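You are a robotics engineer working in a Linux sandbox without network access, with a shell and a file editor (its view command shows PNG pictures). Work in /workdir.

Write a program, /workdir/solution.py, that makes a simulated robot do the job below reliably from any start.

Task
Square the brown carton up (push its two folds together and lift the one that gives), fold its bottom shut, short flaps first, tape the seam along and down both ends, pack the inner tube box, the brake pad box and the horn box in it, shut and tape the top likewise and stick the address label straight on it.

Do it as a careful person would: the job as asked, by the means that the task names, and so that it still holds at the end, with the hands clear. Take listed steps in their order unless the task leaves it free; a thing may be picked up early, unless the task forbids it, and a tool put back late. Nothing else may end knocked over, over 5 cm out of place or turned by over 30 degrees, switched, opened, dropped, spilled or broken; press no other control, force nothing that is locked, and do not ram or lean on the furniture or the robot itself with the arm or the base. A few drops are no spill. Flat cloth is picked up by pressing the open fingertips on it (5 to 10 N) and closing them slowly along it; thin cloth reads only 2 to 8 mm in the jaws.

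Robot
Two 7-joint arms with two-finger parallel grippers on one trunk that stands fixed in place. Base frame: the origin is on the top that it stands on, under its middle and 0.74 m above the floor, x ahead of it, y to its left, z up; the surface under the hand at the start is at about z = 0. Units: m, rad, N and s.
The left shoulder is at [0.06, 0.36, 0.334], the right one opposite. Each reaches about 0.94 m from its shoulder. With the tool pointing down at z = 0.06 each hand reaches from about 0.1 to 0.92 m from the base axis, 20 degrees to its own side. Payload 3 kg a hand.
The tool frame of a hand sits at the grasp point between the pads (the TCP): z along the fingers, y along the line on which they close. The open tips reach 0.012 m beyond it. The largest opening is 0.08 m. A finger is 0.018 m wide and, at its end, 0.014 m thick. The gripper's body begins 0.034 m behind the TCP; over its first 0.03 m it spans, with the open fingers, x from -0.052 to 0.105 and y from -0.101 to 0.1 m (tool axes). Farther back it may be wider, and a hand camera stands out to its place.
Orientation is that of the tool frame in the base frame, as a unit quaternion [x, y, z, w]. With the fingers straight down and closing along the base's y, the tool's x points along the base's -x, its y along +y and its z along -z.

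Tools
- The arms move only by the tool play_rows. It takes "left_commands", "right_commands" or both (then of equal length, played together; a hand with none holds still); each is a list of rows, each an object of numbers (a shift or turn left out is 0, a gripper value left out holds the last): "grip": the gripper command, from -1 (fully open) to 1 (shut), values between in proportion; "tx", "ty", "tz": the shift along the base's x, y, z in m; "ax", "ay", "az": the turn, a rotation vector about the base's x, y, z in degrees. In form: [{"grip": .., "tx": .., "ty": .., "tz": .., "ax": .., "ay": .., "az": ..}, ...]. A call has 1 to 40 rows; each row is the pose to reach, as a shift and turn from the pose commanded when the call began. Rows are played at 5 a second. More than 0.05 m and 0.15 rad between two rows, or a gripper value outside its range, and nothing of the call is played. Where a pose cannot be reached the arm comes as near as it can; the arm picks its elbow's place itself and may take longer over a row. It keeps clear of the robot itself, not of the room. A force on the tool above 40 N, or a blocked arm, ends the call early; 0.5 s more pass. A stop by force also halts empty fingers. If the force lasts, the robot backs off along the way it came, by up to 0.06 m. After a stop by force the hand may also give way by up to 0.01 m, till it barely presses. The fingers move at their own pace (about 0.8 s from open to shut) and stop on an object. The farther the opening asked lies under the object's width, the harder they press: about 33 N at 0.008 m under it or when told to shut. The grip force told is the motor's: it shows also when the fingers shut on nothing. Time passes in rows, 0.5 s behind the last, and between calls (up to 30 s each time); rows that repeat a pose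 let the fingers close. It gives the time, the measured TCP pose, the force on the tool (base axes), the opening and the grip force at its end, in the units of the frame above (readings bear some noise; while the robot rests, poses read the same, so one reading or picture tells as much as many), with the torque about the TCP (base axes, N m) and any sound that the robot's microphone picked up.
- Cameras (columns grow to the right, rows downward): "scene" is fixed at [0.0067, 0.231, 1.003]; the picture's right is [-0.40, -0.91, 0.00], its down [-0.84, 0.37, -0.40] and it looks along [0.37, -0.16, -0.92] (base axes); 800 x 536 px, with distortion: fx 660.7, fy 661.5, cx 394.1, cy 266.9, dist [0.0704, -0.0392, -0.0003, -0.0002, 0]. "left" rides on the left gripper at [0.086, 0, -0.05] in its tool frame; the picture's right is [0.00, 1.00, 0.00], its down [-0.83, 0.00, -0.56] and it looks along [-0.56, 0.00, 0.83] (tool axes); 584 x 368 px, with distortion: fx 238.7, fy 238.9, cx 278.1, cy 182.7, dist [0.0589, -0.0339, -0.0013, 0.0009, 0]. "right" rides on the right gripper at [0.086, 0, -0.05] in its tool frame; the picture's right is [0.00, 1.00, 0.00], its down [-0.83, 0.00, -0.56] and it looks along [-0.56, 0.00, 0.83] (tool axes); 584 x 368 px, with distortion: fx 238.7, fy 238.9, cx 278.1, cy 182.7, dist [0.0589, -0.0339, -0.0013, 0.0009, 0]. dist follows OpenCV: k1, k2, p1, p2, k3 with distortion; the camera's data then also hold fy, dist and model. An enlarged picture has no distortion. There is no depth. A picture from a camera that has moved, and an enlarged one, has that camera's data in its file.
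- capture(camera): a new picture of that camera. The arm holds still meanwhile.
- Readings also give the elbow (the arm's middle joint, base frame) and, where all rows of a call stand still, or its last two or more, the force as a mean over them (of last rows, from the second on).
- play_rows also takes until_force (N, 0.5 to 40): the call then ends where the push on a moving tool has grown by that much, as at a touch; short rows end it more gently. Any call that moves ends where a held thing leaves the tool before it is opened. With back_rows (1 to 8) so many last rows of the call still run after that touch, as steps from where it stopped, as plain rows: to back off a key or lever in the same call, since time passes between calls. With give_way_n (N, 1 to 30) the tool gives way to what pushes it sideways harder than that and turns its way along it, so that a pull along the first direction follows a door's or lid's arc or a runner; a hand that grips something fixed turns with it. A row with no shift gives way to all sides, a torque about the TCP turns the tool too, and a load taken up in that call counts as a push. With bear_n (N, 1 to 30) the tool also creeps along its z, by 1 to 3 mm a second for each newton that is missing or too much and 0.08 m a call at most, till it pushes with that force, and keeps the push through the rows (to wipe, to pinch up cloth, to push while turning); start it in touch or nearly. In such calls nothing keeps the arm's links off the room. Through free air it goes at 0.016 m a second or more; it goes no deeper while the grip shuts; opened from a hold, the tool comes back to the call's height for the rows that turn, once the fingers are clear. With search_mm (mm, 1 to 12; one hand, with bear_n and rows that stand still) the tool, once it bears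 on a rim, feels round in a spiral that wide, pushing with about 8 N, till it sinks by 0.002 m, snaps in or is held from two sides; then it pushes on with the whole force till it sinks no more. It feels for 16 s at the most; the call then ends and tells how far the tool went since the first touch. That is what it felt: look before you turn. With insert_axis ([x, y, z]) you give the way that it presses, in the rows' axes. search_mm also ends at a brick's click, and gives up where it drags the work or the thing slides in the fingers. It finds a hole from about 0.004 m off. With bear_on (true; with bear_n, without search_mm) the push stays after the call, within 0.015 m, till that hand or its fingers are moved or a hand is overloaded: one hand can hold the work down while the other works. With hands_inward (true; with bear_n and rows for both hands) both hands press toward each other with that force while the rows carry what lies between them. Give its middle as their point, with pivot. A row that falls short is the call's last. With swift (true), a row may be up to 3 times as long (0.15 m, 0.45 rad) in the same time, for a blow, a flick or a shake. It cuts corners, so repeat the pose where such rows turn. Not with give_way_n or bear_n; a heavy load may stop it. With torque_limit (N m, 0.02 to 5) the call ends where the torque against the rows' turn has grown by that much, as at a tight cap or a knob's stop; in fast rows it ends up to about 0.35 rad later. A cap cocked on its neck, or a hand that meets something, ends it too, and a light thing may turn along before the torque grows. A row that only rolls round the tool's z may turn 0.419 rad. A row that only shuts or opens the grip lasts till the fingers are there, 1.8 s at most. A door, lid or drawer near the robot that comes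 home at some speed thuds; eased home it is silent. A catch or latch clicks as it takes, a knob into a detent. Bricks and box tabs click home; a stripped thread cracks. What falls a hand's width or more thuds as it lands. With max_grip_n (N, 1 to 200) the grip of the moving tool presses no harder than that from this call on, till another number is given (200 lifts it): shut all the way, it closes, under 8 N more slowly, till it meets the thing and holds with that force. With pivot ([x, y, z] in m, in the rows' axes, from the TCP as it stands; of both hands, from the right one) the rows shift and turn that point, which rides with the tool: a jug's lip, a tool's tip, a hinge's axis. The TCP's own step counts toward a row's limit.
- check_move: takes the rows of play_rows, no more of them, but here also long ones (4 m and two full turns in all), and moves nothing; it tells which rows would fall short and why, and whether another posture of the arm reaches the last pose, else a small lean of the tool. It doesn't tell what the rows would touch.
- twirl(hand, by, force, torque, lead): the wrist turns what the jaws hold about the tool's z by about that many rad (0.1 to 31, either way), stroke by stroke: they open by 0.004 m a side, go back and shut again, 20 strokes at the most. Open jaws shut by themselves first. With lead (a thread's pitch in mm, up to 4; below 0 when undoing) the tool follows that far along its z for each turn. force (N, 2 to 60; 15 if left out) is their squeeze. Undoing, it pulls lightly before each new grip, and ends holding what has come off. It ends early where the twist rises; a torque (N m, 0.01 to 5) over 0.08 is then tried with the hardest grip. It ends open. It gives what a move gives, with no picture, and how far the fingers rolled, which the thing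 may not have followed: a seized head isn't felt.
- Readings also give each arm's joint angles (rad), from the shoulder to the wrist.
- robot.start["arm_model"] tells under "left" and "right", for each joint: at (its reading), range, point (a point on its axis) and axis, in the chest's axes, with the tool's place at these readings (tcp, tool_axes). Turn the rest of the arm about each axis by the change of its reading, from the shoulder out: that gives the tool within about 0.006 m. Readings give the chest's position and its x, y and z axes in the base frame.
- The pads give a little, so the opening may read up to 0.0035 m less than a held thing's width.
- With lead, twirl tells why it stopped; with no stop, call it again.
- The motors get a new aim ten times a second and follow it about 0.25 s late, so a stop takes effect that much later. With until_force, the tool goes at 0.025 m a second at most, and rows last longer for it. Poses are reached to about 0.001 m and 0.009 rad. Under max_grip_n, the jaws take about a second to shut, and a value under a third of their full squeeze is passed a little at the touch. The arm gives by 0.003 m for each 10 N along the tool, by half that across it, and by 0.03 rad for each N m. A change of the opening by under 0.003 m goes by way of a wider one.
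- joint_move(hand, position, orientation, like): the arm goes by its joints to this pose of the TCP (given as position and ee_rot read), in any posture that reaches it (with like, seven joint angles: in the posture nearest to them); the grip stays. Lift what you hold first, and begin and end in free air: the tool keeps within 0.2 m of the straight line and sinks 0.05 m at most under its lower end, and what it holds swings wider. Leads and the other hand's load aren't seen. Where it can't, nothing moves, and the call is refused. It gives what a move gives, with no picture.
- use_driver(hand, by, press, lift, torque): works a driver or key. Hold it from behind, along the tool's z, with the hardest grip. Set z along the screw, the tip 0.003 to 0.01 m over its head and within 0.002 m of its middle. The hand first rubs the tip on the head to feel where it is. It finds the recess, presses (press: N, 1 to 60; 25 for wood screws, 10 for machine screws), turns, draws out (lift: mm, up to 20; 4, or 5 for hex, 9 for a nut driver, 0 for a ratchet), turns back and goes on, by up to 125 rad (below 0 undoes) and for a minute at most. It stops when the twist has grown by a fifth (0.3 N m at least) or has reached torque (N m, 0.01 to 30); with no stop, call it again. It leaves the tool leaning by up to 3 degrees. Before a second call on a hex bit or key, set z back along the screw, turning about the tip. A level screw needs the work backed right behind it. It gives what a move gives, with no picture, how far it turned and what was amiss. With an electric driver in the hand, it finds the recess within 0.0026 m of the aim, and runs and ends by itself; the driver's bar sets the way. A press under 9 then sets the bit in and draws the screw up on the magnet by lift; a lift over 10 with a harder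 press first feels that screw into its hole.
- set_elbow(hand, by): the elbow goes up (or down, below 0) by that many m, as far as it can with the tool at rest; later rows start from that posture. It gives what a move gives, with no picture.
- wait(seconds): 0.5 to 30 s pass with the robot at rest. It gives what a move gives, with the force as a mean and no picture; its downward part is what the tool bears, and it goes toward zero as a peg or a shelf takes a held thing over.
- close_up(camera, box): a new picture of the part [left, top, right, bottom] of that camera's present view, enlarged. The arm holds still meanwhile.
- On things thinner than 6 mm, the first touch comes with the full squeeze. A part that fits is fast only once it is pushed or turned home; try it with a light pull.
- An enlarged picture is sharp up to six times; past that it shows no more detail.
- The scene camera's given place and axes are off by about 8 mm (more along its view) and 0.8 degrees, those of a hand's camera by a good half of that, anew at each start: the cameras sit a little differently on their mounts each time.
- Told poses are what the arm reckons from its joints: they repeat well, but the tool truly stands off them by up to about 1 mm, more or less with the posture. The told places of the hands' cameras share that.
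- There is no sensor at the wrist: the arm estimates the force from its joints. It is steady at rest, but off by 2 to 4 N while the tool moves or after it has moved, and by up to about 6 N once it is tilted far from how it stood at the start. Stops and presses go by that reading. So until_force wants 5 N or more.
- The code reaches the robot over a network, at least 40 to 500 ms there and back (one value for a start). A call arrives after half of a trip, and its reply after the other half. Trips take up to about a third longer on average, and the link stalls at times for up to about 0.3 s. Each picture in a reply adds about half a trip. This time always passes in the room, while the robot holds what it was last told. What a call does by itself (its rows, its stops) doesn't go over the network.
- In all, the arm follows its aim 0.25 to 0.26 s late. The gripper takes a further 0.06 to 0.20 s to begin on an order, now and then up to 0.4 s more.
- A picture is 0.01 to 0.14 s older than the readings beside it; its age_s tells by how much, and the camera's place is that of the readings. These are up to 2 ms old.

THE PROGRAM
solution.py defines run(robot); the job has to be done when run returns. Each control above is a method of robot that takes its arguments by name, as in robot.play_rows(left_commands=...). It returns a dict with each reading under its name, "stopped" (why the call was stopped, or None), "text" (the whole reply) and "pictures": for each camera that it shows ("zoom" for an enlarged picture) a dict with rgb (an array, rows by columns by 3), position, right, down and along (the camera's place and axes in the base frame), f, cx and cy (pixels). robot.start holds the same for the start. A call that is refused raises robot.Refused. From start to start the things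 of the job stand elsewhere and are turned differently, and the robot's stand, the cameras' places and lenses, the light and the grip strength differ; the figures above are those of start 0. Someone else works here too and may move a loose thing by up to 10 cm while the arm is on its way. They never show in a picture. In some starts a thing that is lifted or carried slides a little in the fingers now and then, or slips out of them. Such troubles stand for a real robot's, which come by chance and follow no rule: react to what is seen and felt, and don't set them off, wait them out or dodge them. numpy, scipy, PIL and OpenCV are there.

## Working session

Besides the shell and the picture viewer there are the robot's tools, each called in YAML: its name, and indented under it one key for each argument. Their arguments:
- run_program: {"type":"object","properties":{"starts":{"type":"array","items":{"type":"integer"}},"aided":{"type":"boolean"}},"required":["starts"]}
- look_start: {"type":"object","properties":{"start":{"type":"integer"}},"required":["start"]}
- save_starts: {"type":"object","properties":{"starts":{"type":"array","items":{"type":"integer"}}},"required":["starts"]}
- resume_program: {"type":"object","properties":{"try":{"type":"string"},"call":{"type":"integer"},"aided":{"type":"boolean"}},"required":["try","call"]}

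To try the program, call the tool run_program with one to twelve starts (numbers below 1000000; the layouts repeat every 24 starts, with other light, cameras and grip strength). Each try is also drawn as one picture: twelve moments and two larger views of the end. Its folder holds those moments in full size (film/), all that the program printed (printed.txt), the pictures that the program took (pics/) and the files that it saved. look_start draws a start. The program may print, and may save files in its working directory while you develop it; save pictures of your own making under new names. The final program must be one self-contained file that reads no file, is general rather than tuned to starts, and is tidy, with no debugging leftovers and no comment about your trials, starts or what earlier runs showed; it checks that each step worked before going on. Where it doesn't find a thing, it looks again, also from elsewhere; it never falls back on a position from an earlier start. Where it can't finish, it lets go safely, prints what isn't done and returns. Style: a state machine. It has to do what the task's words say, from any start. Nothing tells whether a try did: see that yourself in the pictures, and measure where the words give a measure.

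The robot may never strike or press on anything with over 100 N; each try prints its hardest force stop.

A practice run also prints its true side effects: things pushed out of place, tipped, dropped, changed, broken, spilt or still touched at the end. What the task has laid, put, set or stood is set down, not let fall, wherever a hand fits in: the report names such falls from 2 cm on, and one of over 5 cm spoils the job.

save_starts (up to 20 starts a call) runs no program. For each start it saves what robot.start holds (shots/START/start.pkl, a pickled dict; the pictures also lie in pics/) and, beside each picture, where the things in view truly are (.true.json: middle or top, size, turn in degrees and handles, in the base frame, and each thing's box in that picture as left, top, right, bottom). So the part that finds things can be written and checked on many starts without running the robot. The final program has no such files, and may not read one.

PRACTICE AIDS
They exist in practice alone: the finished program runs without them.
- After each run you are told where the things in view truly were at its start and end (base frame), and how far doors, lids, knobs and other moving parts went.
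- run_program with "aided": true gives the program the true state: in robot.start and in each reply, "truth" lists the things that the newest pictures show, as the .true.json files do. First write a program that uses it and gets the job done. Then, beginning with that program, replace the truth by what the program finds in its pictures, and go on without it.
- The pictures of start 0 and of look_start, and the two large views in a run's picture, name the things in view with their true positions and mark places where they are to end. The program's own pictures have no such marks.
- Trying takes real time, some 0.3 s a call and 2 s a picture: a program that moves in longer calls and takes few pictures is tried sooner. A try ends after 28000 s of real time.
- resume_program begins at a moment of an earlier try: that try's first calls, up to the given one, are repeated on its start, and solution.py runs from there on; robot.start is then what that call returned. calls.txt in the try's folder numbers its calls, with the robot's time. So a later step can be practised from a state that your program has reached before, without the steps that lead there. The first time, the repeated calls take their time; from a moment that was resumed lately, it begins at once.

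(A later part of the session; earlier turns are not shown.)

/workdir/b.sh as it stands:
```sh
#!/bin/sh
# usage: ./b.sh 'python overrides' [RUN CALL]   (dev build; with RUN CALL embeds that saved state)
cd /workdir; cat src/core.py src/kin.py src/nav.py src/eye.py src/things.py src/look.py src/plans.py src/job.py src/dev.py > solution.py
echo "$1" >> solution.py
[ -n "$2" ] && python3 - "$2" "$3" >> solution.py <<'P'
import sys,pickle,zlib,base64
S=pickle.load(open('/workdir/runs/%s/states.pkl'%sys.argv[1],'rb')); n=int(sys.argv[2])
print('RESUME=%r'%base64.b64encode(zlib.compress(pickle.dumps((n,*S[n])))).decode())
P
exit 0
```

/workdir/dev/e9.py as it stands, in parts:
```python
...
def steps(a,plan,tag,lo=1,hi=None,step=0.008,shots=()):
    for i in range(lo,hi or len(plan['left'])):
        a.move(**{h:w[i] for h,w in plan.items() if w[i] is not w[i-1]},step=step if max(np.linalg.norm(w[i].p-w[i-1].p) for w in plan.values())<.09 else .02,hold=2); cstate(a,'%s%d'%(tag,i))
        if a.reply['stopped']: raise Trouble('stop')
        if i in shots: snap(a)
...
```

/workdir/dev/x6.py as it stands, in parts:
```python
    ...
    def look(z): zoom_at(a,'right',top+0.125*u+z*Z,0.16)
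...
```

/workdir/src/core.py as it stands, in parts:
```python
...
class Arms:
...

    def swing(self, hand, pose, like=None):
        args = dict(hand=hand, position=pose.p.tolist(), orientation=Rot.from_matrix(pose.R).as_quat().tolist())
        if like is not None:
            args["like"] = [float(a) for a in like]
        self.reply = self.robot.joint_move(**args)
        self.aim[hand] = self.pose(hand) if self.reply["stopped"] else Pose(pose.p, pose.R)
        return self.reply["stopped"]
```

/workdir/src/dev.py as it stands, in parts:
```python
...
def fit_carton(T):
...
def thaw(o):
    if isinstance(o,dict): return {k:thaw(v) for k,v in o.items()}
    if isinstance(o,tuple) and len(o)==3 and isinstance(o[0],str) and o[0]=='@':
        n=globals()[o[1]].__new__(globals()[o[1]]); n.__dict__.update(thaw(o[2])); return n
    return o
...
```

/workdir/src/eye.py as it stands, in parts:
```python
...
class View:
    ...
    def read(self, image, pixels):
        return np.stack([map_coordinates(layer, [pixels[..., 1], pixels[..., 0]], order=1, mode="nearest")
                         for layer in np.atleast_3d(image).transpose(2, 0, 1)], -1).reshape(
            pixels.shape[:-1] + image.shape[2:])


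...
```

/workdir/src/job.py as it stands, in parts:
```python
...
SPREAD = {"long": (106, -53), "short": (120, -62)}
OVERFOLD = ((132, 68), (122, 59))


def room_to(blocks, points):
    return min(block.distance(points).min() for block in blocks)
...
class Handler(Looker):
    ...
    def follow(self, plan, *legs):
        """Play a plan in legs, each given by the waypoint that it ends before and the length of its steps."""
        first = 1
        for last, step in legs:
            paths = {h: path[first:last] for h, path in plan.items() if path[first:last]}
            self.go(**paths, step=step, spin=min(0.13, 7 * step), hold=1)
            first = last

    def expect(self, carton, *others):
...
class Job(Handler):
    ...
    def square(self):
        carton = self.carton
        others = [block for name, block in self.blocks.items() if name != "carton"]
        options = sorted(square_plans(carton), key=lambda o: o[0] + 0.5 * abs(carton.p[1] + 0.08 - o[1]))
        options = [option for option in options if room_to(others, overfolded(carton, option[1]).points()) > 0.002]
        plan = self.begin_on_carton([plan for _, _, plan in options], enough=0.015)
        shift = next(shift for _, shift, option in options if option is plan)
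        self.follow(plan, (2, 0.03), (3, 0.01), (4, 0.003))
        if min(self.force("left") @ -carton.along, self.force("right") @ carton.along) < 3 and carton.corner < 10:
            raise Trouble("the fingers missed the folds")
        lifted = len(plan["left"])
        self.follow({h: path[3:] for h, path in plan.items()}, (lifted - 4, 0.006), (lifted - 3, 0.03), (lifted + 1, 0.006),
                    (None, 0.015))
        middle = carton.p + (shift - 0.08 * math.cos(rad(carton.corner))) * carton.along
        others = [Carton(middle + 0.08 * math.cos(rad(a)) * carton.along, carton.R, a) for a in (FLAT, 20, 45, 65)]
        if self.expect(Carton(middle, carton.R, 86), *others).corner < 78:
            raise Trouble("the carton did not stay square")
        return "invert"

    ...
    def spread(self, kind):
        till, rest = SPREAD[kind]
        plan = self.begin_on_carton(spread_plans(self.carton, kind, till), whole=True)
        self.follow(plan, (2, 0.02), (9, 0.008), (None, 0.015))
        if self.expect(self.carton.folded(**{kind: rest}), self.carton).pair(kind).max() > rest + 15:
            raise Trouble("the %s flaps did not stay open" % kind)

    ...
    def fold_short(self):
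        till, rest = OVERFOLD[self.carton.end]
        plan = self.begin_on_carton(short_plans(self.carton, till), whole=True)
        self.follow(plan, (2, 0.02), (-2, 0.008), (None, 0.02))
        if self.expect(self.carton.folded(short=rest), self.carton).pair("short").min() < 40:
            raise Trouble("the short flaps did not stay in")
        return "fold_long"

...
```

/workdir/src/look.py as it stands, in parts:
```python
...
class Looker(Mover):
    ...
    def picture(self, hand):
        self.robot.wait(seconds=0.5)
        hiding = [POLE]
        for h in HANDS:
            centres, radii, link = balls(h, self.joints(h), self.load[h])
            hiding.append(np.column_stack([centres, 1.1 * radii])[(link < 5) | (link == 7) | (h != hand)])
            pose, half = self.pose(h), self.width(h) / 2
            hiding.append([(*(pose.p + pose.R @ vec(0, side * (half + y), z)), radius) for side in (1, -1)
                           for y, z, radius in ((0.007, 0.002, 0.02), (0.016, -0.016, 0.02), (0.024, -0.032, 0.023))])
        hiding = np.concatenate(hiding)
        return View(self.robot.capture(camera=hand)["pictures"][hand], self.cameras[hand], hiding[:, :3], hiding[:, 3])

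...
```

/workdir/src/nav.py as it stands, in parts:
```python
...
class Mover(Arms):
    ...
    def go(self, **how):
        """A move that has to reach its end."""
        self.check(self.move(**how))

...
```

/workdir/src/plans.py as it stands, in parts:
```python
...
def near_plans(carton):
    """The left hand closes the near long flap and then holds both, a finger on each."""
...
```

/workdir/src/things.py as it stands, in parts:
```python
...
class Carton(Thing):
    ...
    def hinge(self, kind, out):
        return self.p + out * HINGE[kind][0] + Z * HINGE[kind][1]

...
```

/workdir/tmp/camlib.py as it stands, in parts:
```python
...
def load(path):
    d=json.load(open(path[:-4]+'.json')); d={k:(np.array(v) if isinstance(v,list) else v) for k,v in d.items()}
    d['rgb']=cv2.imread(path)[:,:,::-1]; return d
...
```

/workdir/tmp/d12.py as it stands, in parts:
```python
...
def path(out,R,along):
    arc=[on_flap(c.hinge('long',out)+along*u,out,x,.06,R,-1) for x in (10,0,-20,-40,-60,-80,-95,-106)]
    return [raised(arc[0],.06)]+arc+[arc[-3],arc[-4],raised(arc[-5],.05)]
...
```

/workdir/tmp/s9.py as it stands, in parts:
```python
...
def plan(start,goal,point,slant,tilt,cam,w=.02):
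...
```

```bash
cd /workdir; cat tmp/lg.py; tail -22 runs/044_start12/calls.txt | tr '\n' ';'; echo; cat runs/023_start12/printed.txt | cut -c1-170 | tail -25
```

```text
import pickle,sys,numpy as np
np.set_printoptions(precision=3,suppress=True,linewidth=200)
L=pickle.load(open('/workdir/runs/%s/log.pkl'%sys.argv[1],'rb')); h=sys.argv[4] if len(sys.argv)>4 else 'right'
for i,(n,k,r) in list(enumerate(L))[int(sys.argv[2]):int(sys.argv[3])]:
    if h+'_position' not in r: continue
    g=[(t['centre'],t['yaw'],t.get('tilt')) for t in r.get('truth',[]) if len(sys.argv)>5 and sys.argv[5] in t['name']]
    print(i,n,k.get('hand',''),'t%.1f'%r['clock'],np.array(r[h+'_position']),'F',r[h+'_wrist_force'],'M',r[h+'_moment'],'w',r[h+'_width'],r[h+'_grip_force'],r.get('heard',''),(r['stopped'] or '')[:250],g)
110 231.1 s wait;111 231.3 s capture;112 232.7 s wait;113 233.0 s capture;114 234.7 s play_rows;115 236.0 s play_rows;116 238.2 s play_rows;117 246.9 s play_rows;118 248.5 s play_rows;119 250.8 s play_rows;120 255.2 s play_rows;121 259.1 s play_rows;122 262.4 s joint_move;123 263.6 s wait;124 263.9 s capture;125 266.9 s joint_move;126 269.3 s joint_move;127 272.5 s joint_move;128 275.4 s joint_move;129 278.0 s joint_move;130 279.3 s wait;131 279.5 s capture;
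al20 t=19 Fl=[ 0 11 0] Fr=[ -2 -10  2] p=[0.371 0.011 0.002] e1=[-0.06 -1.  0. ] e2=[ 1.  -0.06 -0. ] al=20  
al30 t=22 Fl=[ 0 6 -1] Fr=[-1 -6 1] p=[0.37 0.  0.002] e1=[-0.06 -1.  -0. ] e2=[ 1.  -0.06 -0. ] al=30  
al40 t=24 Fl=[1 6 1] Fr=[ 0 -6 0] p=[ 0.37 -0.013 0.002] e1=[-0.06 -1.  -0. ] e2=[ 1.  -0.06 0. ] al=40  
al50 t=25 Fl=[-1 3 3] Fr=[ 1 -2 0] p=[ 0.368 -0.029 0.003] e1=[-0.06 -1.  -0. ] e2=[ 1.  -0.06 -0. ] al=50  
al60 t=27 Fl=[ 0 2 -1] Fr=[ 2 -3 2] p=[ 0.367 -0.05  0.004] e1=[-0.06 -1.  -0.02] e2=[ 1.  -0.06 -0. ] al=61  
al70 t=30 Fl=[-1 3 -1] Fr=[ 1 -4 3] p=[ 0.366 -0.074 0.009] e1=[-0.06 -1.  -0.06] e2=[ 1.  -0.06 -0. ] al=74  
al80 t=31 Fl=[ 0 2 -1] Fr=[ 0 -2 4] p=[ 0.364 -0.097 0.014] e1=[-0.06 -0.99 -0.11] e2=[ 1.  -0.06 -0. ] al=86  
al90 t=33 Fl=[ 0 5 -1] Fr=[-1 -1 5] p=[ 0.363 -0.116 0.019] e1=[-0.06 -0.99 -0.15] e2=[ 1.  -0.06 0. ] al=97  
al96 t=35 Fl=[0 0 1] Fr=[1 1 4] p=[ 0.363 -0.123 0.002] e1=[-0.07 -1.  -0. ] e2=[ 1.  -0.07 0. ] al=98  
 C[0.363, -0.123, 0.002] yaw-94.0 tilt0 sz[0.23, 0.101, 0.004] lw=97 lBf=0 ltf=0 bw=82 rtf=0 bBf=0 fBf=0 btf=0 ftf=0
100 t=37 Fl=[ 0 -2 1] Fr=[0 0 6] p=[ 0.363 -0.123 0.002] e1=[-0.07 -1.  -0. ] e2=[ 1.  -0.07 -0. ] al=101  
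left off t=40 Fl=[ 0 -1 1] Fr=[0 0 7] p=[ 0.363 -0.123 0.002] e1=[-0.07 -1.  -0. ] e2=[ 1.  -0.07 -0. ] al=101  
over t=42 Fl=[ 0 -1 1] Fr=[2 1 5] p=[ 0.363 -0.123 0.002] e1=[-0.07 -1.  -0. ] e2=[ 1.  -0.07 -0. ] al=111  
over t=44 Fl=[ 0 -1 2] Fr=[1 1 3] p=[ 0.364 -0.124 0.002] e1=[-0.07 -1.  0. ] e2=[ 1.  -0.07 -0. ] al=121  
over t=46 Fl=[ 0 -1 1] Fr=[-2 0 3] p=[ 0.363 -0.124 0.002] e1=[-0.07 -1.  0. ] e2=[ 1.  -0.07 -0. ] al=131  
over t=48 Fl=[-1 -1 1] Fr=[ -2 -12 36] p=[ 0.366 -0.116 0.002] e1=[-0.07 -1.  0. ] e2=[ 1.  -0.07 -0. ] al=135  
 C[0.366, -0.116, 0.002] yaw-94.0 tilt0 sz[0.23, 0.101, 0.004] bw=45 rtf=0 bBf=0 fBf=0 btf=0 ftf=0 lw=135 lBf=0 ltf=0
back130 t=51 Fl=[-1 -1 1] Fr=[2 0 1] p=[ 0.363 -0.119 0.002] e1=[-0.08 -1.  0. ] e2=[ 1.  -0.08 -0. ] al=127  
back120 t=53 Fl=[-1 -2 0] Fr=[-1 1 2] p=[ 0.363 -0.119 0.001] e1=[-0.08 -1.  -0. ] e2=[ 1.  -0.08 -0. ] al=118  
back110 t=55 Fl=[-1 -1 1] Fr=[0 0 0] p=[ 0.364 -0.12  0.002] e1=[-0.08 -1.  0. ] e2=[ 1.  -0.08 -0. ] al=107  
back100 t=58 Fl=[-1 -1 1] Fr=[0 1 1] p=[ 0.364 -0.12  0.002] e1=[-0.08 -1.  -0. ] e2=[ 1.  -0.08 -0. ] al=95  
back90 t=60 Fl=[-1 -1 0] Fr=[0 2 0] p=[ 0.364 -0.12  0.002] e1=[-0.07 -1.  -0. ] e2=[ 1.  -0.07 -0. ] al=87  
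back80 t=61 Fl=[-1 -1 0] Fr=[0 2 0] p=[ 0.364 -0.12  0.002] e1=[-0.07 -1.  -0. ] e2=[ 1.  -0.07 -0. ] al=87  
end t=64 Fl=[-2 -1 1] Fr=[ 0 3 -1] p=[ 0.364 -0.12  0.002] e1=[-0.07 -1.  -0. ] e2=[ 1.  -0.07 -0. ] al=87  
 C[0.364, -0.12, 0.002] yaw-94.0 tilt0 sz[0.23, 0.101, 0.004] rw=86 rBf=0 bw=93 rtf=0 bBf=0 lw=86 btf=0 lBf=0 ltf=0
```

```bash
cd /workdir && python3 - <<'E'
s=open('src/job.py').read()
s=s.replace('''        """Play a plan in legs, each given by the waypoint that it ends before and the length of its steps."""
        first = 1
        for last, step in legs:
            paths = {h: path[first:last] for h, path in plan.items() if path[first:last]}
            self.go(**paths, step=step, spin=min(0.13, 7 * step), hold=1)
            first = last
''','''        """Play a plan in legs: the waypoint that each ends before, the length of its steps, the seconds to stay."""
        first = 1
        for last, step, *stay in legs:
            paths = {h: path[first:last] for h, path in plan.items() if path[first:last]}
            self.go(**paths, step=step, spin=min(0.13, 7 * step), hold=1)
            if stay:
                self.wait(*stay)
            first = last
''')
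s=s.replace("(lifted - 3, 0.03), (lifted + 1, 0.006),\n                    (None, 0.015))","(lifted - 3, 0.03),\n                    (lifted + 1, 0.006, CREASING), (None, 0.015))")
s=s.replace("OVERFOLD = ((132, 68), (122, 59))\n","OVERFOLD = ((132, 68), (122, 59))\n# The seconds for which a fold is held, so that its crease sets.\nCREASING = 5\n")
s=s.replace("self.follow(plan, (2, 0.02), (9, 0.008), (None, 0.015))","self.follow(plan, (2, 0.02), (9, 0.008, CREASING), (None, 0.015))")
s=s.replace("self.follow(plan, (2, 0.02), (-2, 0.008), (None, 0.02))","self.follow(plan, (2, 0.02), (-2, 0.008, CREASING), (None, 0.02))")
open('src/job.py','w').write(s)
s=open('src/core.py').read()
s=s.replace('''    def swing(self''','''    def wait(self, seconds):
        self.reply = self.robot.wait(seconds=seconds)

    def swing(self''')
open('src/core.py','w').write(s)
s=open('src/look.py').read()
s=s.replace("self.robot.wait(seconds=0.5)","self.wait(0.5)")
open('src/look.py','w').write(s)
E
./b.sh 'ONCE=True;LOUD=("square","invert")' 044_start12 107
```

```text
(no output)
```

resume_program:
  try: "044_start12"
  call: 107
  aided: true

```text
start 12: the program ran to its end; ended at 544 s after 146 calls; force stops 0; side effects: pc carton back bottom is still touched; pc gun is still touched; picture: runs/045_start12/film.png
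truly, at the start (base frame, m): brown carton middle [0.371, 0.019, 0.002], turned -94.0 degrees; inner tube box middle [0.284, 0.276, 0.025], turned 4.0 degrees; brown carton inside top [0.327, 0.022, 0.084], turned -94.0 degrees; brake pad box middle [0.227, 0.378, 0.015], turned -121.0 degrees; horn box middle [0.392, 0.42, 0.023], turned -157.0 degrees; address label middle [0.499, 0.243, 0.075], turned -87.0 degrees; carton leaflet middle [0.634, -0.075, 0.133], turned -89.0 degrees; brown carton front top flap middle [0.462, 0.014, 0.002], turned to 0.0 degrees (shut 90.0, open 0.0); brown carton left top flap middle [0.461, 0.049, 0.008], turned to 0.0 degrees (shut 90.0, open 0.0); brown carton back top flap middle [0.452, -0.146, 0.011], turned to 0.0 degrees (shut 90.0, open 0.0); brown carton left wall middle [0.373, 0.054, 0.008], turned to 2.0 degrees (shut 90.0, open 0.0); brown carton back wall middle [0.361, -0.14, 0.011], turned to 178.0 degrees (shut 90.0, open 0.0); label feeder middle [0.525, 0.244, 0.038], turned -87.0 degrees; brown carton left bottom flap middle [0.286, 0.06, 0.008], turned to 0.0 degrees (shut 90.0, open 0.0); brown carton front bottom flap middle [0.28, 0.025, 0.002], turned to 0.0 degrees (shut 90.0, open 0.0); brown carton back bottom flap middle [0.27, -0.134, 0.011], turned to 0.0 degrees (shut 90.0, open 0.0)
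truly, at the end (base frame, m): brown carton middle [0.19, 0.006, 0.131], turned -89.0 degrees; inner tube box middle [0.521, 0.42, 0.025], turned 90.0 degrees; brown carton inside top [0.272, 0.008, 0.176], turned -89.0 degrees; brake pad box middle [0.268, 0.499, 0.015], turned -180.0 degrees; horn box middle [0.392, 0.42, 0.023], turned -157.0 degrees; address label middle [0.499, 0.243, 0.075], turned -87.0 degrees; brown carton right bottom flap middle [0.275, -0.072, 0.178], turned to 90.0 degrees (shut 90.0, open 0.0); brown carton back bottom flap middle [0.313, 0.002, 0.182], turned to 90.3 degrees (shut 90.0, open 0.0); red tape gun middle [0.267, 0.151, 0.34], turned 120.0 degrees; brown carton right wall middle [0.275, -0.112, 0.131], turned to 87.6 degrees (shut 90.0, open 0.0); brown carton back wall middle [0.353, 0.003, 0.131], turned to 92.4 degrees (shut 90.0, open 0.0); brown carton front bottom flap middle [0.155, 0.005, 0.202], turned to -60.2 degrees (shut 90.0, open 0.0); brown carton left bottom flap middle [0.268, 0.081, 0.178], turned to 90.0 degrees (shut 90.0, open 0.0); brown carton right top flap middle [0.274, -0.112, 0.044], turned to -0.0 degrees (shut 90.0, open 0.0); brown carton back top flap middle [0.353, 0.003, 0.04], turned to 1.1 degrees (shut 90.0, open 0.0); brown carton left wall middle [0.269, 0.121, 0.131], turned to 87.6 degrees (shut 90.0, open 0.0)
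truly, parts that move: brown carton front top flap turns from 90 (shut) to 0 (open) degrees: 0 at the start, 0 to 2.6 on the way, 1.2 at the end; brown carton left top flap turns from 90 (shut) to 0 (open) degrees: 0 at the start, 0 to 0 on the way, 0 at the end; brown carton back top flap turns from 90 (shut) to 0 (open) degrees: 0 at the start, 0 to 1.2 on the way, 1.1 at the end; brown carton left wall turns from 90 (shut) to 0 (open) degrees: 2 at the start, 2 to 134 on the way, 87.6 at the end; brown carton back wall turns from 90 (shut) to 0 (open) degrees: 178 at the start, 46 to 178 on the way, 92.4 at the end; brown carton left bottom flap turns from 90 (shut) to 0 (open) degrees: 0 at the start, 0 to 121.7 on the way, 90 at the end; brown carton front bottom flap turns from 90 (shut) to 0 (open) degrees: 0 at the start, -103.3 to 0.2 on the way, -60.2 at the end; brown carton back bottom flap turns from 90 (shut) to 0 (open) degrees: 0 at the start, -102.4 to 90.3 on the way, 90.3 at the end
107 square: [#2 15] 
    l[-1 -0 2] r[-0 -1 1] c[ 332 -104 6] 0 a2  
    l[-0 -1 0] r[ 0 -0 0] c[ 332 -104 6] 0 a2  
    l[-1 15 2] r[ -0 -15 1] c[ 332 -106 7] -1 a2  
    l[-0 0 -0] r[ 1 -1 1] c[333 -81 88] -0 a108  
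    l[-0 -1 1] r[0 0 1] c[332 -80 81] 0 a105  
    r[1 1 1] c[333 -34 61] 1 a134  
    r[ 0 2 -2] c[332 -87 84] 1 a89  (334,-88,0 a89 m0.87) err(1.3,-0.9,0.4,-0.6 a0)
131 invert: [#5 20] 
    l[-1 -0 1] r[0 1 1] c[333 -87 84] 1 a89  
    l[-0 6 2] r[ 0 -6 -2] c[332 -87 84] 1 a89  
    l[-0 7 -0] r[ 1 -6 -2] c[332 -87 98] 1 a89  
    l[ 0 9 -0] r[ 1 -6 -2] c[212 1 168] 0 a89 [0 0 0 0]  
    l[-0 8 -1] r[-0 -4 -0] c[275 1 133] 1 a88 [0 0 0 0]  
    l[ 0 -0 -1] r[-1 5 -1] c[277 2 132] 1 a88 [0 0 0 0]  
    l[-1 -0 0] r[ 0 4 -2] c[277 2 132] 1 a88 [0 0 0 0]  (280,0,-0 a88 m0.79) err(3.5,-1.4,0.8,-0.8 a1) fl[ 0 2 -1 -1]/[0 0 0 0]
  REFUSED joint_move left it found no way there; nothing moved
  REFUSED joint_move left it found no way there; nothing moved
157 spread_long: [#4 19] (277,2,-1 a89 m0.82) err(2.1,-0.3,0.8,-0.9 a1) fl[ -0 -59 -0 -56]/[ 0 -60 0 -60]
183 fold_short: [#2 25] (276,2,-1 a89 m0.76) err(1.2,-0.3,0.8,-1.3 a1) fl[ 67 -60 66 -58]/[ 73 -60 72 -60]
200 fold_long: [#0 25] [#0 25] (272,5,0 a88 m0.77) err(-0.9,0.0,0.3,-0.5 a0) fl[90 90 87 91]/[ 90 90 90 -60]
  REFUSED joint_move right it found no way there; nothing moved
230 tape: gun err(-2.1,-0.8,-0) m0.87 [#0 15 |r joints 28@3/7 at gun roll 5] r-gun w21.9 [#0 25]
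tape: the tape did not take hold
CRASH RuntimeError('no recovery')
```

```bash
cd /workdir; ls runs/045_start12/pics | tail -12 | tr '\n' ' '; ls runs/045_start12/film; sed -n 200,256p runs/045_start12/calls.txt | tr '\n' ';'
```

```text
251_right.json 251_right.png 271_right.json 271_right.png 274_right.json 274_right.png 277_right.json 277_right.png 280_right.json 280_right.png 284_right.json 284_right.png 00_0s.png
01_25s.png
02_48s.png
03_82s.png
04_109s.png
05_141s.png
06_173s.png
07_218s.png
08_274s.png
09_342s.png
10_430s.png
11_544s.png
200 430.3 s capture;201 433.7 s joint_move;202 436.6 s joint_move;203 439.4 s joint_move;204 440.8 s joint_move;205 442.6 s joint_move;206 443.8 s wait;207 444.1 s capture;208 445.5 s wait;209 445.7 s capture;210 448.9 s play_rows;211 456.0 s play_rows;212 457.8 s play_rows;213 462.0 s joint_move;214 464.9 s joint_move;215 468.2 s joint_move;216 470.0 s joint_move;217 473.9 s joint_move;218 476.1 s joint_move;219 478.3 s joint_move;220 479.9 s play_rows;221 487.6 s play_rows;222 489.1 s play_rows;223 490.9 s play_rows;224 492.6 s joint_move;225 495.7 s joint_move;226 496.9 s wait;227 497.2 s capture;228 500.9 s joint_move;229 502.1 s wait;230 502.4 s capture;231 507.6 s joint_move;232 508.8 s wait;233 509.1 s capture;234 511.3 s joint_move;235 512.6 s wait;236 512.8 s capture;237 517.9 s joint_move;238 519.1 s wait;239 519.3 s capture;240 521.2 s play_rows;241 522.8 s play_rows;242 524.1 s play_rows;243 525.8 s play_rows;244 528.2 s joint_move;245 529.9 s joint_move;246 531.7 s joint_move;247 534.3 s joint_move;248 536.4 s play_rows;249 539.0 s play_rows;250 543.5 s play_rows;
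```

View /workdir/runs/045_start12/film.png

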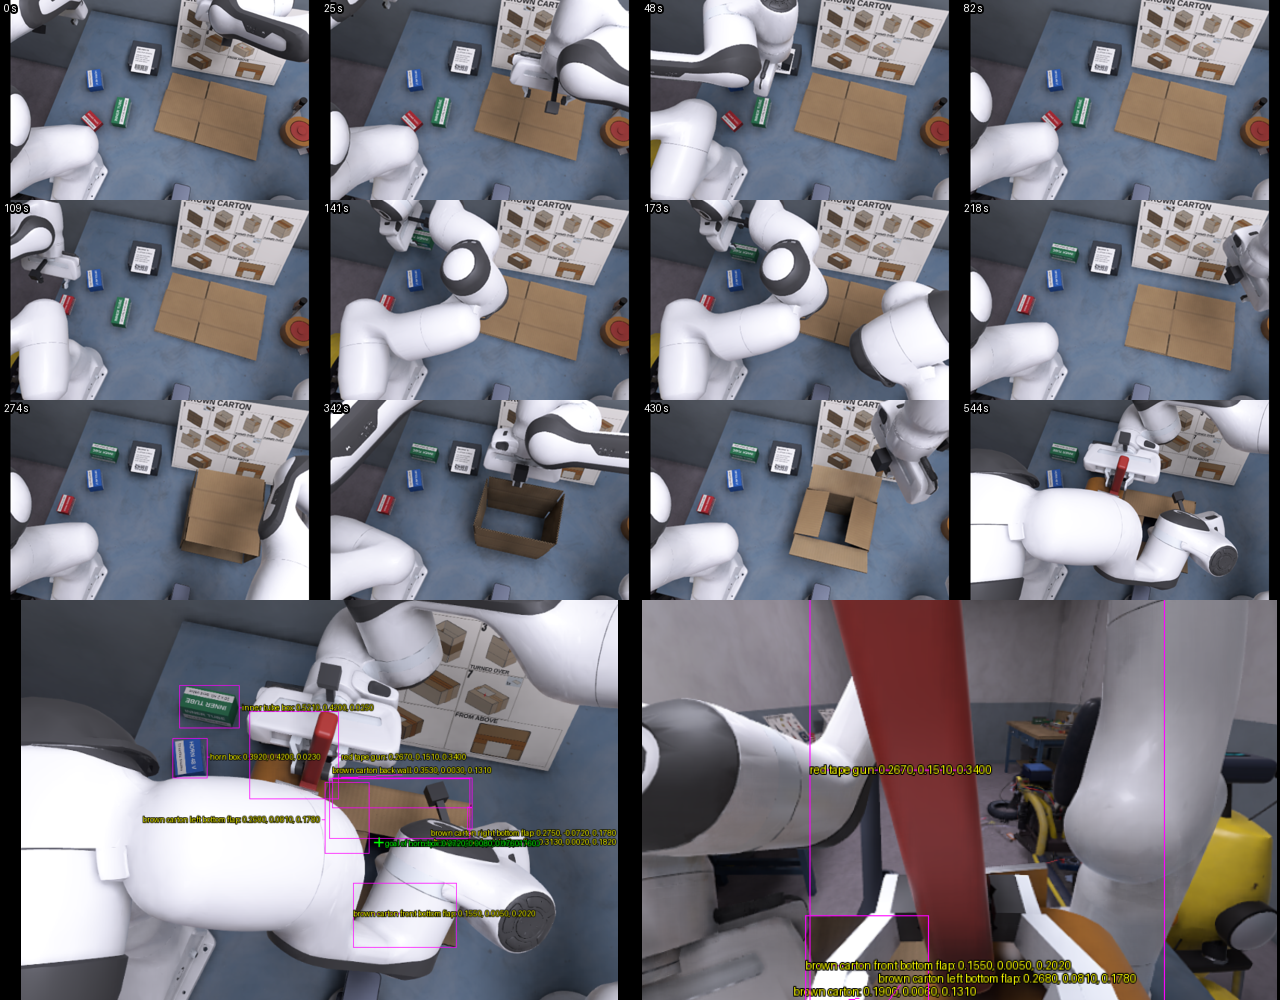

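```bash
cd /workdir && cat > tmp/lr.py <<'E'
# usage: lr.py RUN base a b hand [rows]  -> calls a..b (numbers as in calls.txt), carton truth
import pickle,sys,numpy as np
sys.path.insert(0,'/workdir'); import solution as S
np.set_printoptions(precision=0,suppress=True,linewidth=200)
L=[e for e in pickle.load(open('/workdir/runs/%s/log.pkl'%sys.argv[1],'rb')) if e[0]!='refused']; base=int(sys.argv[2]); hs=sys.argv[5].split(',')
T={}
for i,(n,k,r) in enumerate(L):
    for t in r.get('truth',[]): T[t['name']]=t
    if not int(sys.argv[3])<=i+base<=int(sys.argv[4]) or n=='capture': continue
    s='%d %s'%(i+base,n[:5])
    for h in hs:
        R=S.Rot.from_quat(r[h+'_ee_rot']).as_matrix()
        s+=' %s%s z%s F%s w%.1f'%(h[0],np.array(r[h+'_position'])*1e3,R[:,2]*100,np.array(r[h+'_wrist_force']),r[h+'_width']*1e3)
    f=S.fit_carton({t['name']:t for t in r.get('truth',[])})
    if f: s+=' C%s %.1f %s'%(f[0]*1e3,np.degrees(np.arctan2(f[1][1,0],f[1][0,0]))+90,f[3][int(f[1][2,1]>0)])
    for nm in sys.argv[6:]:
        s+=' '.join(' %s%s y%s t%s'%(nm,np.array(t['centre'])*1e3,t.get('yaw'),t.get('tilt')) for t in r.get('truth',[]) if nm in t['name'])
    print(' '.join((s+' '+str(r.get('heard',''))+' '+str(r['stopped'] or '')[:80]).replace('.]',']').replace('. ',' ').split()))
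E
python3 tmp/lr.py 045_start12 107 209 223 left; python3 tmp/lr.py 045_start12 107 247 251 right gun;  python3 - <<'E'
import pickle,sys,numpy as np
sys.path.insert(0,'/workdir'); import solution as S
np.set_printoptions(precision=0,suppress=True,linewidth=200)
st=pickle.load(open('/workdir/runs/045_start12/states.pkl','rb')); print(list(st))
c=S.thaw(st[200][1])['things']['carton']
print(c.p*1e3,c.flaps,c.hinge('long',-c.across)*1e3)
for q in S.near_plans(c)[0]['left']: print(q.p*1e3,(q.p+.012*q.R[:,2])*1e3,q.R[:,2]*100,q.R[:,0]*100,q.grip)
E
```

```text
210 play_ l[220 2 182] z[ 17 -0 -99] F[-2 -1 6] w80.0 C[276 2 131] -0.1 [101 -60 100 -63]
211 play_ l[221 3 201] z[ 17 -0 -99] F[-2 -0 -1] w80.0 C[273 5 131] 1.7 [ 90 90 90 -60]
212 play_ l[221 3 290] z[ 17 -0 -98] F[-0 -0 1] w80.0 C[273 5 131] 1.7 [ 90 90 90 -60]
213 joint l[165 113 953] z[ 68 -66 33] F[-2 1 0] w80.0 C[273 5 131] 1.6 [ 90 90 90 -60]
214 joint l[504 267 445] z[ 74 -25 -62] F[-1 -0 1] w80.0 C[273 5 131] 1.6 [ 90 90 90 -60]
215 joint l[572 398 187] z[ 28 -7 -96] F[ 0 -1 1] w80.0 C[273 5 131] 1.6 [ 90 90 90 -60]
216 joint l[641 353 229] z[ 28 -62 -74] F[-2 -1 1] w80.0 C[273 5 131] 1.6 [ 90 90 90 -60]
217 joint l[399 204 911] z[ 39 -88 25] F[-1 -0 -0] w80.0 C[273 5 131] 1.6 [ 90 90 90 -60]
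218 joint l[ 83 -92 416] z[-31 -57 -76] F[-0 -1 1] w80.0 C[273 5 131] 1.6 [ 90 90 90 -60]
219 joint l[104 -32 264] z[-23 -12 -97] F[-0 -0 2] w80.0 C[273 5 131] 1.6 [ 90 90 90 -60]
220 play_ l[105 -32 205] z[-23 -13 -97] F[ 0 -2 2] w0.0 C[273 6 131] 0.8 [ 90 90 90 -86]
221 play_ l[273 -57 203] z[ 51 28 -82] F[-2 0 0] w80.0 C[272 6 131] 0.8 [ 90 90 90 -60]
222 play_ l[273 -57 198] z[ 51 27 -82] F[-2 3 12] w79.4 C[272 6 131] 0.8 [ 90 90 90 -60]
223 play_ l[273 -58 198] z[ 51 27 -82] F[-2 1 12] w79.6 C[273 6 132] 0.7 [ 90 90 90 -60]
247 joint r[273 216 429] z[-98 1 20] F[-0 5 -6] w21.9 C[273 5 132] 0.7 [ 90 90 90 -60] gun[268 229 381] y-123.0 t93
248 play_ r[273 206 318] z[-98 1 21] F[ 0 4 -4] w21.9 C[273 5 132] 0.7 [ 90 90 90 -60] gun[268 219 270] y-129.0 t94
249 play_ r[273 181 319] z[-98 1 21] F[-0 9 -6] w21.9 C[273 5 133] 0.7 [ 90 90 90 -60] gun[267 195 271] y-137.0 t94
250 play_ r[273 127 383] z[-98 -0 21] F[-2 12 8] w24.3 C[272 5 131] 1.3 [ 90 90 90 -60] gun[267 151 340] y120.0 t95
[107, 131, 157, 183, 200, 230]
[276.   2. 132.] [[ 67. -60.  66. -58.]
 [  0.   0.   0.   0.]] [194.   4. 184.]
[105. -31. 264.] [102. -33. 252.] [-23. -12. -97.] [ 85.  46. -26.] 1.0
[105. -31. 204.] [102. -33. 192.] [-23. -12. -97.] [ 85.  46. -26.] 1.0
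[117. -46. 241.] [114. -48. 230.] [-23. -12. -97.] [ 85.  46. -26.] 1.0
[140. -49. 258.] [138. -50. 246.] [-23. -12. -97.] [ 85.  46. -26.] 1.0
[175. -51. 262.] [175. -51. 251.] [  -6.   -3. -100.] [88. 48. -7.] 1.0
[198. -52. 259.] [199. -52. 247.] [ 11.   6. -99.] [87. 48. 13.] 1.0
[218. -54. 247.] [221. -52. 235.] [ 28.  15. -95.] [83. 45. 31.] 1.0
[231. -55. 226.] [236. -52. 216.] [ 43.  24. -87.] [76. 42. 49.] 1.0
[237. -56. 214.] [243. -53. 204.] [ 50.  27. -82.] [72. 39. 57.] 1.0
[240. -56. 202.] [246. -53. 193.] [ 50.  27. -82.] [72. 39. 57.] 1.0
[240. -56. 202.] [246. -53. 193.] [ 50.  27. -82.] [72. 39. 57.] -1.0
[273. -57. 202.] [279. -53. 193.] [ 50.  27. -82.] [72. 39. 57.] -1.0
[273. -57. 195.] [279. -53. 185.] [ 50.  27. -82.] [72. 39. 57.] -1.0
```

```bash
cd /workdir && head -c 600 runs/031_start12/calls.txt | head -2; python3 tmp/lr.py 031_start12 119 119 175 right gun | cut -c1-190 | tail -24; grep -n "def " dev/mech.py | head -30
```

```text
1 1.5 s play_rows
2 3.2 s play_rows
119 start r[358 28 280] z[-64 -29 -71] F[ 1 1 -1] w0.0 C[279 5 132] 0.3 [90 90 90 90]
121 joint r[ 437 -400 252] z[-77 -0 -64] F[ 1 3 -1] w0.0 C[280 5 132] 0.4 [90 90 90 90]
123 play_ r[ 437 -400 252] z[-77 -0 -64] F[ 0 3 -1] w80.0 C[280 5 131] 0.4 [90 90 90 90]
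124 joint r[ 307 -430 90] z[-18 -9 -98] F[ 1 2 -2] w80.0 C[280 5 131] 0.4 [90 90 90 90] gun[ 328 -400 29] y28.0 t0
125 play_ r[ 296 -436 31] z[-18 -10 -98] F[2 1 0] w80.0 C[280 5 131] 0.4 [90 90 90 90] gun[ 328 -400 29] y28.0 t0
126 play_ r[ 296 -436 31] z[-18 -10 -98] F[2 2 1] w21.9 C[280 4 131] 0.4 [90 90 90 90] gun[ 328 -400 29] y28.0 t0
127 play_ r[ 295 -437 61] z[-19 -10 -98] F[ 0 2 -4] w21.9 C[280 4 131] 0.4 [90 90 90 90] gun[ 327 -400 59] y28.0 t1
128 play_ r[ 346 -437 132] z[-18 -10 -98] F[ 2 1 -5] w21.9 C[280 4 131] 0.4 [90 90 90 90] gun[ 378 -400 130] y28.0 t0
129 joint r[ 510 -391 250] z[ 21 51 -83] F[-0 0 -6] w21.9 C[280 4 131] 0.4 [90 90 90 90] gun[ 554 -412 258] y-44.0 t32
130 joint r[510 -91 447] z[-45 88 15] F[ 0 5 -8] w21.9 C[280 4 131] 0.4 [90 90 90 90] gun[514 -90 398] y-140.0 t87
131 joint r[280 215 428] z[-98 2 21] F[-0 5 -5] w21.9 C[280 4 131] 0.4 [90 90 90 90] gun[278 229 381] y-93.0 t90
132 play_ r[280 205 318] z[-98 1 20] F[-0 5 -6] w21.9 C[280 4 131] 0.4 [90 90 90 90] gun[278 218 271] y-90.0 t90
134 play_ r[281 189 318] z[-98 1 20] F[ 0 5 -5] w21.9 C[280 4 131] 0.4 [90 90 90 90] gun[279 202 271] y-90.0 t90
135 play_ r[280 186 318] z[-98 1 20] F[-1 6 -6] w21.9 C[280 4 131] 0.4 [90 90 90 90] gun[278 199 272] y-90.0 t90
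136 play_ r[281 182 318] z[-98 1 21] F[-1 7 -5] w21.9 C[280 4 131] 0.4 [90 90 90 90] gun[279 196 271] y-90.0 t90
137 play_ r[281 180 318] z[-98 1 21] F[-0 9 -4] w21.9 C[279 4 131] 0.3 [90 90 90 90] gun[279 194 272] y-90.0 t90 rip
138 play_ r[280 180 329] z[-98 1 21] F[ 1 9 -5] w21.9 C[279 4 131] 0.3 [90 90 90 90] gun[279 194 282] y-88.0 t90
139 play_ r[281 180 348] z[-98 1 21] F[-2 8 -7] w21.9 C[279 4 132] 0.3 [90 90 90 90] gun[279 194 302] y-89.0 t90
140 play_ r[281 180 368] z[-98 1 21] F[-2 7 -5] w21.9 C[279 4 131] 0.3 [90 90 90 90] gun[279 193 322] y-89.0 t90
142 play_ r[280 185 380] z[-98 1 20] F[-0 6 -5] w21.9 C[279 4 131] 0.3 [90 90 90 90] gun[278 198 333] y-89.0 t90
143 play_ r[280 164 380] z[-98 -0 20] F[-2 6 -3] w21.9 C[279 4 131] 0.3 [90 90 90 90] gun[279 180 334] y-84.0 t90
144 play_ r[280 145 382] z[-98 -0 21] F[-1 5 2] w21.9 C[279 4 131] 0.3 [90 90 90 90] gun[278 161 335] y-88.0 t90 rip
145 play_ r[281 125 381] z[-98 -0 21] F[0 6 3] w21.9 C[279 4 131] 0.3 [90 90 90 90] gun[278 140 335] y-90.0 t90 rip
9:def leaning(tip, out, tilt, camera=1, grip=SHUT):
18:    def __init__(self, p, R, shut=False):
21:    def body(self):
26:    def standing(self, xy, R, lift=0.0):
33:    def at(self, local):
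36:    def rolled(self, way, angle):
43:    def between(self, goal, count, lift):
51:    def carry_plan(self, start, goal, lean, tilt, reach):
73:    def carry(self, goals, leans):
97:    def tip_plan(self, hand, goal, lean, along, camera):
```

```bash
cd /workdir && python3 tmp/lr.py 045_start12 107 240 247 right gun | cut -c1-190; python3 - <<'E'
import pickle
L=pickle.load(open('/workdir/runs/045_start12/log.pkl','rb'))
print([t for t in L[-1][2]['truth'] if 'gun' in t['name']], L[-1][2]['right_grip_force'])
for n,k,r in L[-11:]:
    if r: print(n,r['clock'],r['right_moment'],r['right_grip_force'])
E
python3 tmp/lr.py 044_start12 0 78 91 right gun | cut -c1-190 | grep play
```

```text
240 play_ r[ 328 -509 31] z[-19 -9 -98] F[2 2 0] w80.0 C[273 5 132] 0.7 [ 90 90 90 -60] gun[ 363 -472 29] y27.0 t0
241 play_ r[ 328 -509 31] z[-19 -9 -98] F[2 1 0] w21.9 C[273 5 132] 0.7 [ 90 90 90 -60] gun[ 363 -472 29] y27.0 t0
242 play_ r[ 328 -510 61] z[-19 -10 -98] F[-0 1 -3] w21.9 C[273 5 132] 0.7 [ 90 90 90 -60] gun[ 363 -473 58] y27.0 t1
243 play_ r[ 368 -509 132] z[-18 -9 -98] F[ 1 0 -4] w21.9 C[273 5 132] 0.7 [ 90 90 90 -60] gun[ 403 -472 129] y27.0 t0
244 joint r[ 462 -503 299] z[ -7 -9 -99] F[ 1 1 -4] w21.9 C[273 5 132] 0.7 [ 90 90 90 -60] gun[ 512 -492 299] y-8.0 t7
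245 joint r[ 489 -403 468] z[ 1 -8 -100] F[ 0 1 -2] w21.9 C[273 5 132] 0.7 [ 90 90 90 -60] gun[ 538 -416 474] y-35.0 t12
246 joint r[440 -49 397] z[-36 2 -93] F[-0 2 -5] w21.9 C[273 5 132] 0.7 [ 90 90 90 -60] gun[488 -45 382] y-16.0 t14
247 joint r[273 216 429] z[-98 1 20] F[-0 5 -6] w21.9 C[273 5 132] 0.7 [ 90 90 90 -60] gun[268 229 381] y-123.0 t93
[{'name': 'red tape gun', 'centre': [0.267, 0.151, 0.34], 'size': [0.307, 0.125, 0.058], 'yaw': 120.0, 'tilt': 95, 'foot_top_z': [0.177, 0.502], 'handles': [[0.274, 0.12, 0.429]]}] 32.2
play_rows 522.8 [-0.13, 0.47, 0.27] 31.8
play_rows 524.1 [-0.3, 0.33, 0.15] 32.0
play_rows 525.8 [-0.19, 0.27, 0.2] 31.9
joint_move 528.2 [-0.12, 0.54, 0.23] 31.8
joint_move 529.9 [-0.05, 0.37, 0.14] 32.2
joint_move 531.7 [-0.13, 0.38, 0.18] 31.9
joint_move 534.3 [0.25, 0.17, 0.62] 32.4
play_rows 536.4 [0.08, -0.07, 0.49] 32.5
play_rows 539.0 [0.7, 0.24, 0.54] 31.9
play_rows 543.5 [1.44, 0.2, 0.53] 32.2
83 play_ r[ 293 -438 31] z[-18 -10 -98] F[ 1 2 -1] w80.0 C[366 -60 6] -3.5 [-0 0 nan nan] gun[ 328 -400 29] y28.0 t0
84 play_ r[ 293 -438 31] z[-18 -9 -98] F[ 1 2 -1] w22.0 C[366 -60 6] -3.5 [-0 0 nan nan] gun[ 328 -400 29] y28.0 t0
85 play_ r[ 294 -438 61] z[-19 -10 -98] F[-0 0 -4] w21.9 C[366 -60 6] -3.5 [-0 0 nan nan] gun[ 329 -401 59] y27.0 t1
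86 play_ r[ 334 -438 132] z[-18 -10 -98] F[ 1 -0 -6] w21.9 C[366 -60 6] -3.5 [-0 0 nan nan] gun[ 369 -401 129] y27.0 t0
88 play_ r[ 328 -510 61] z[-19 -10 -98] F[ 0 2 -3] w21.9 C[366 -60 6] -3.5 [-0 0 nan nan] gun[ 363 -472 58] y27.0 t1
89 play_ r[ 328 -509 32] z[-18 -9 -98] F[ 1 -0 -4] w21.9 C[366 -60 6] -3.5 [-0 0 nan nan] gun[ 363 -471 29] y27.0 t0
90 play_ r[ 328 -510 31] z[-18 -10 -98] F[2 0 0] w80.0 C[366 -60 6] -3.5 [-0 0 nan nan] gun[ 363 -471 29] y27.0 t0
91 play_ r[ 341 -503 99] z[-18 -10 -98] F[2 0 0] w80.0 C[366 -60 6] -3.5 [-0 0 nan nan] gun[ 363 -471 29] y27.0 t0
```

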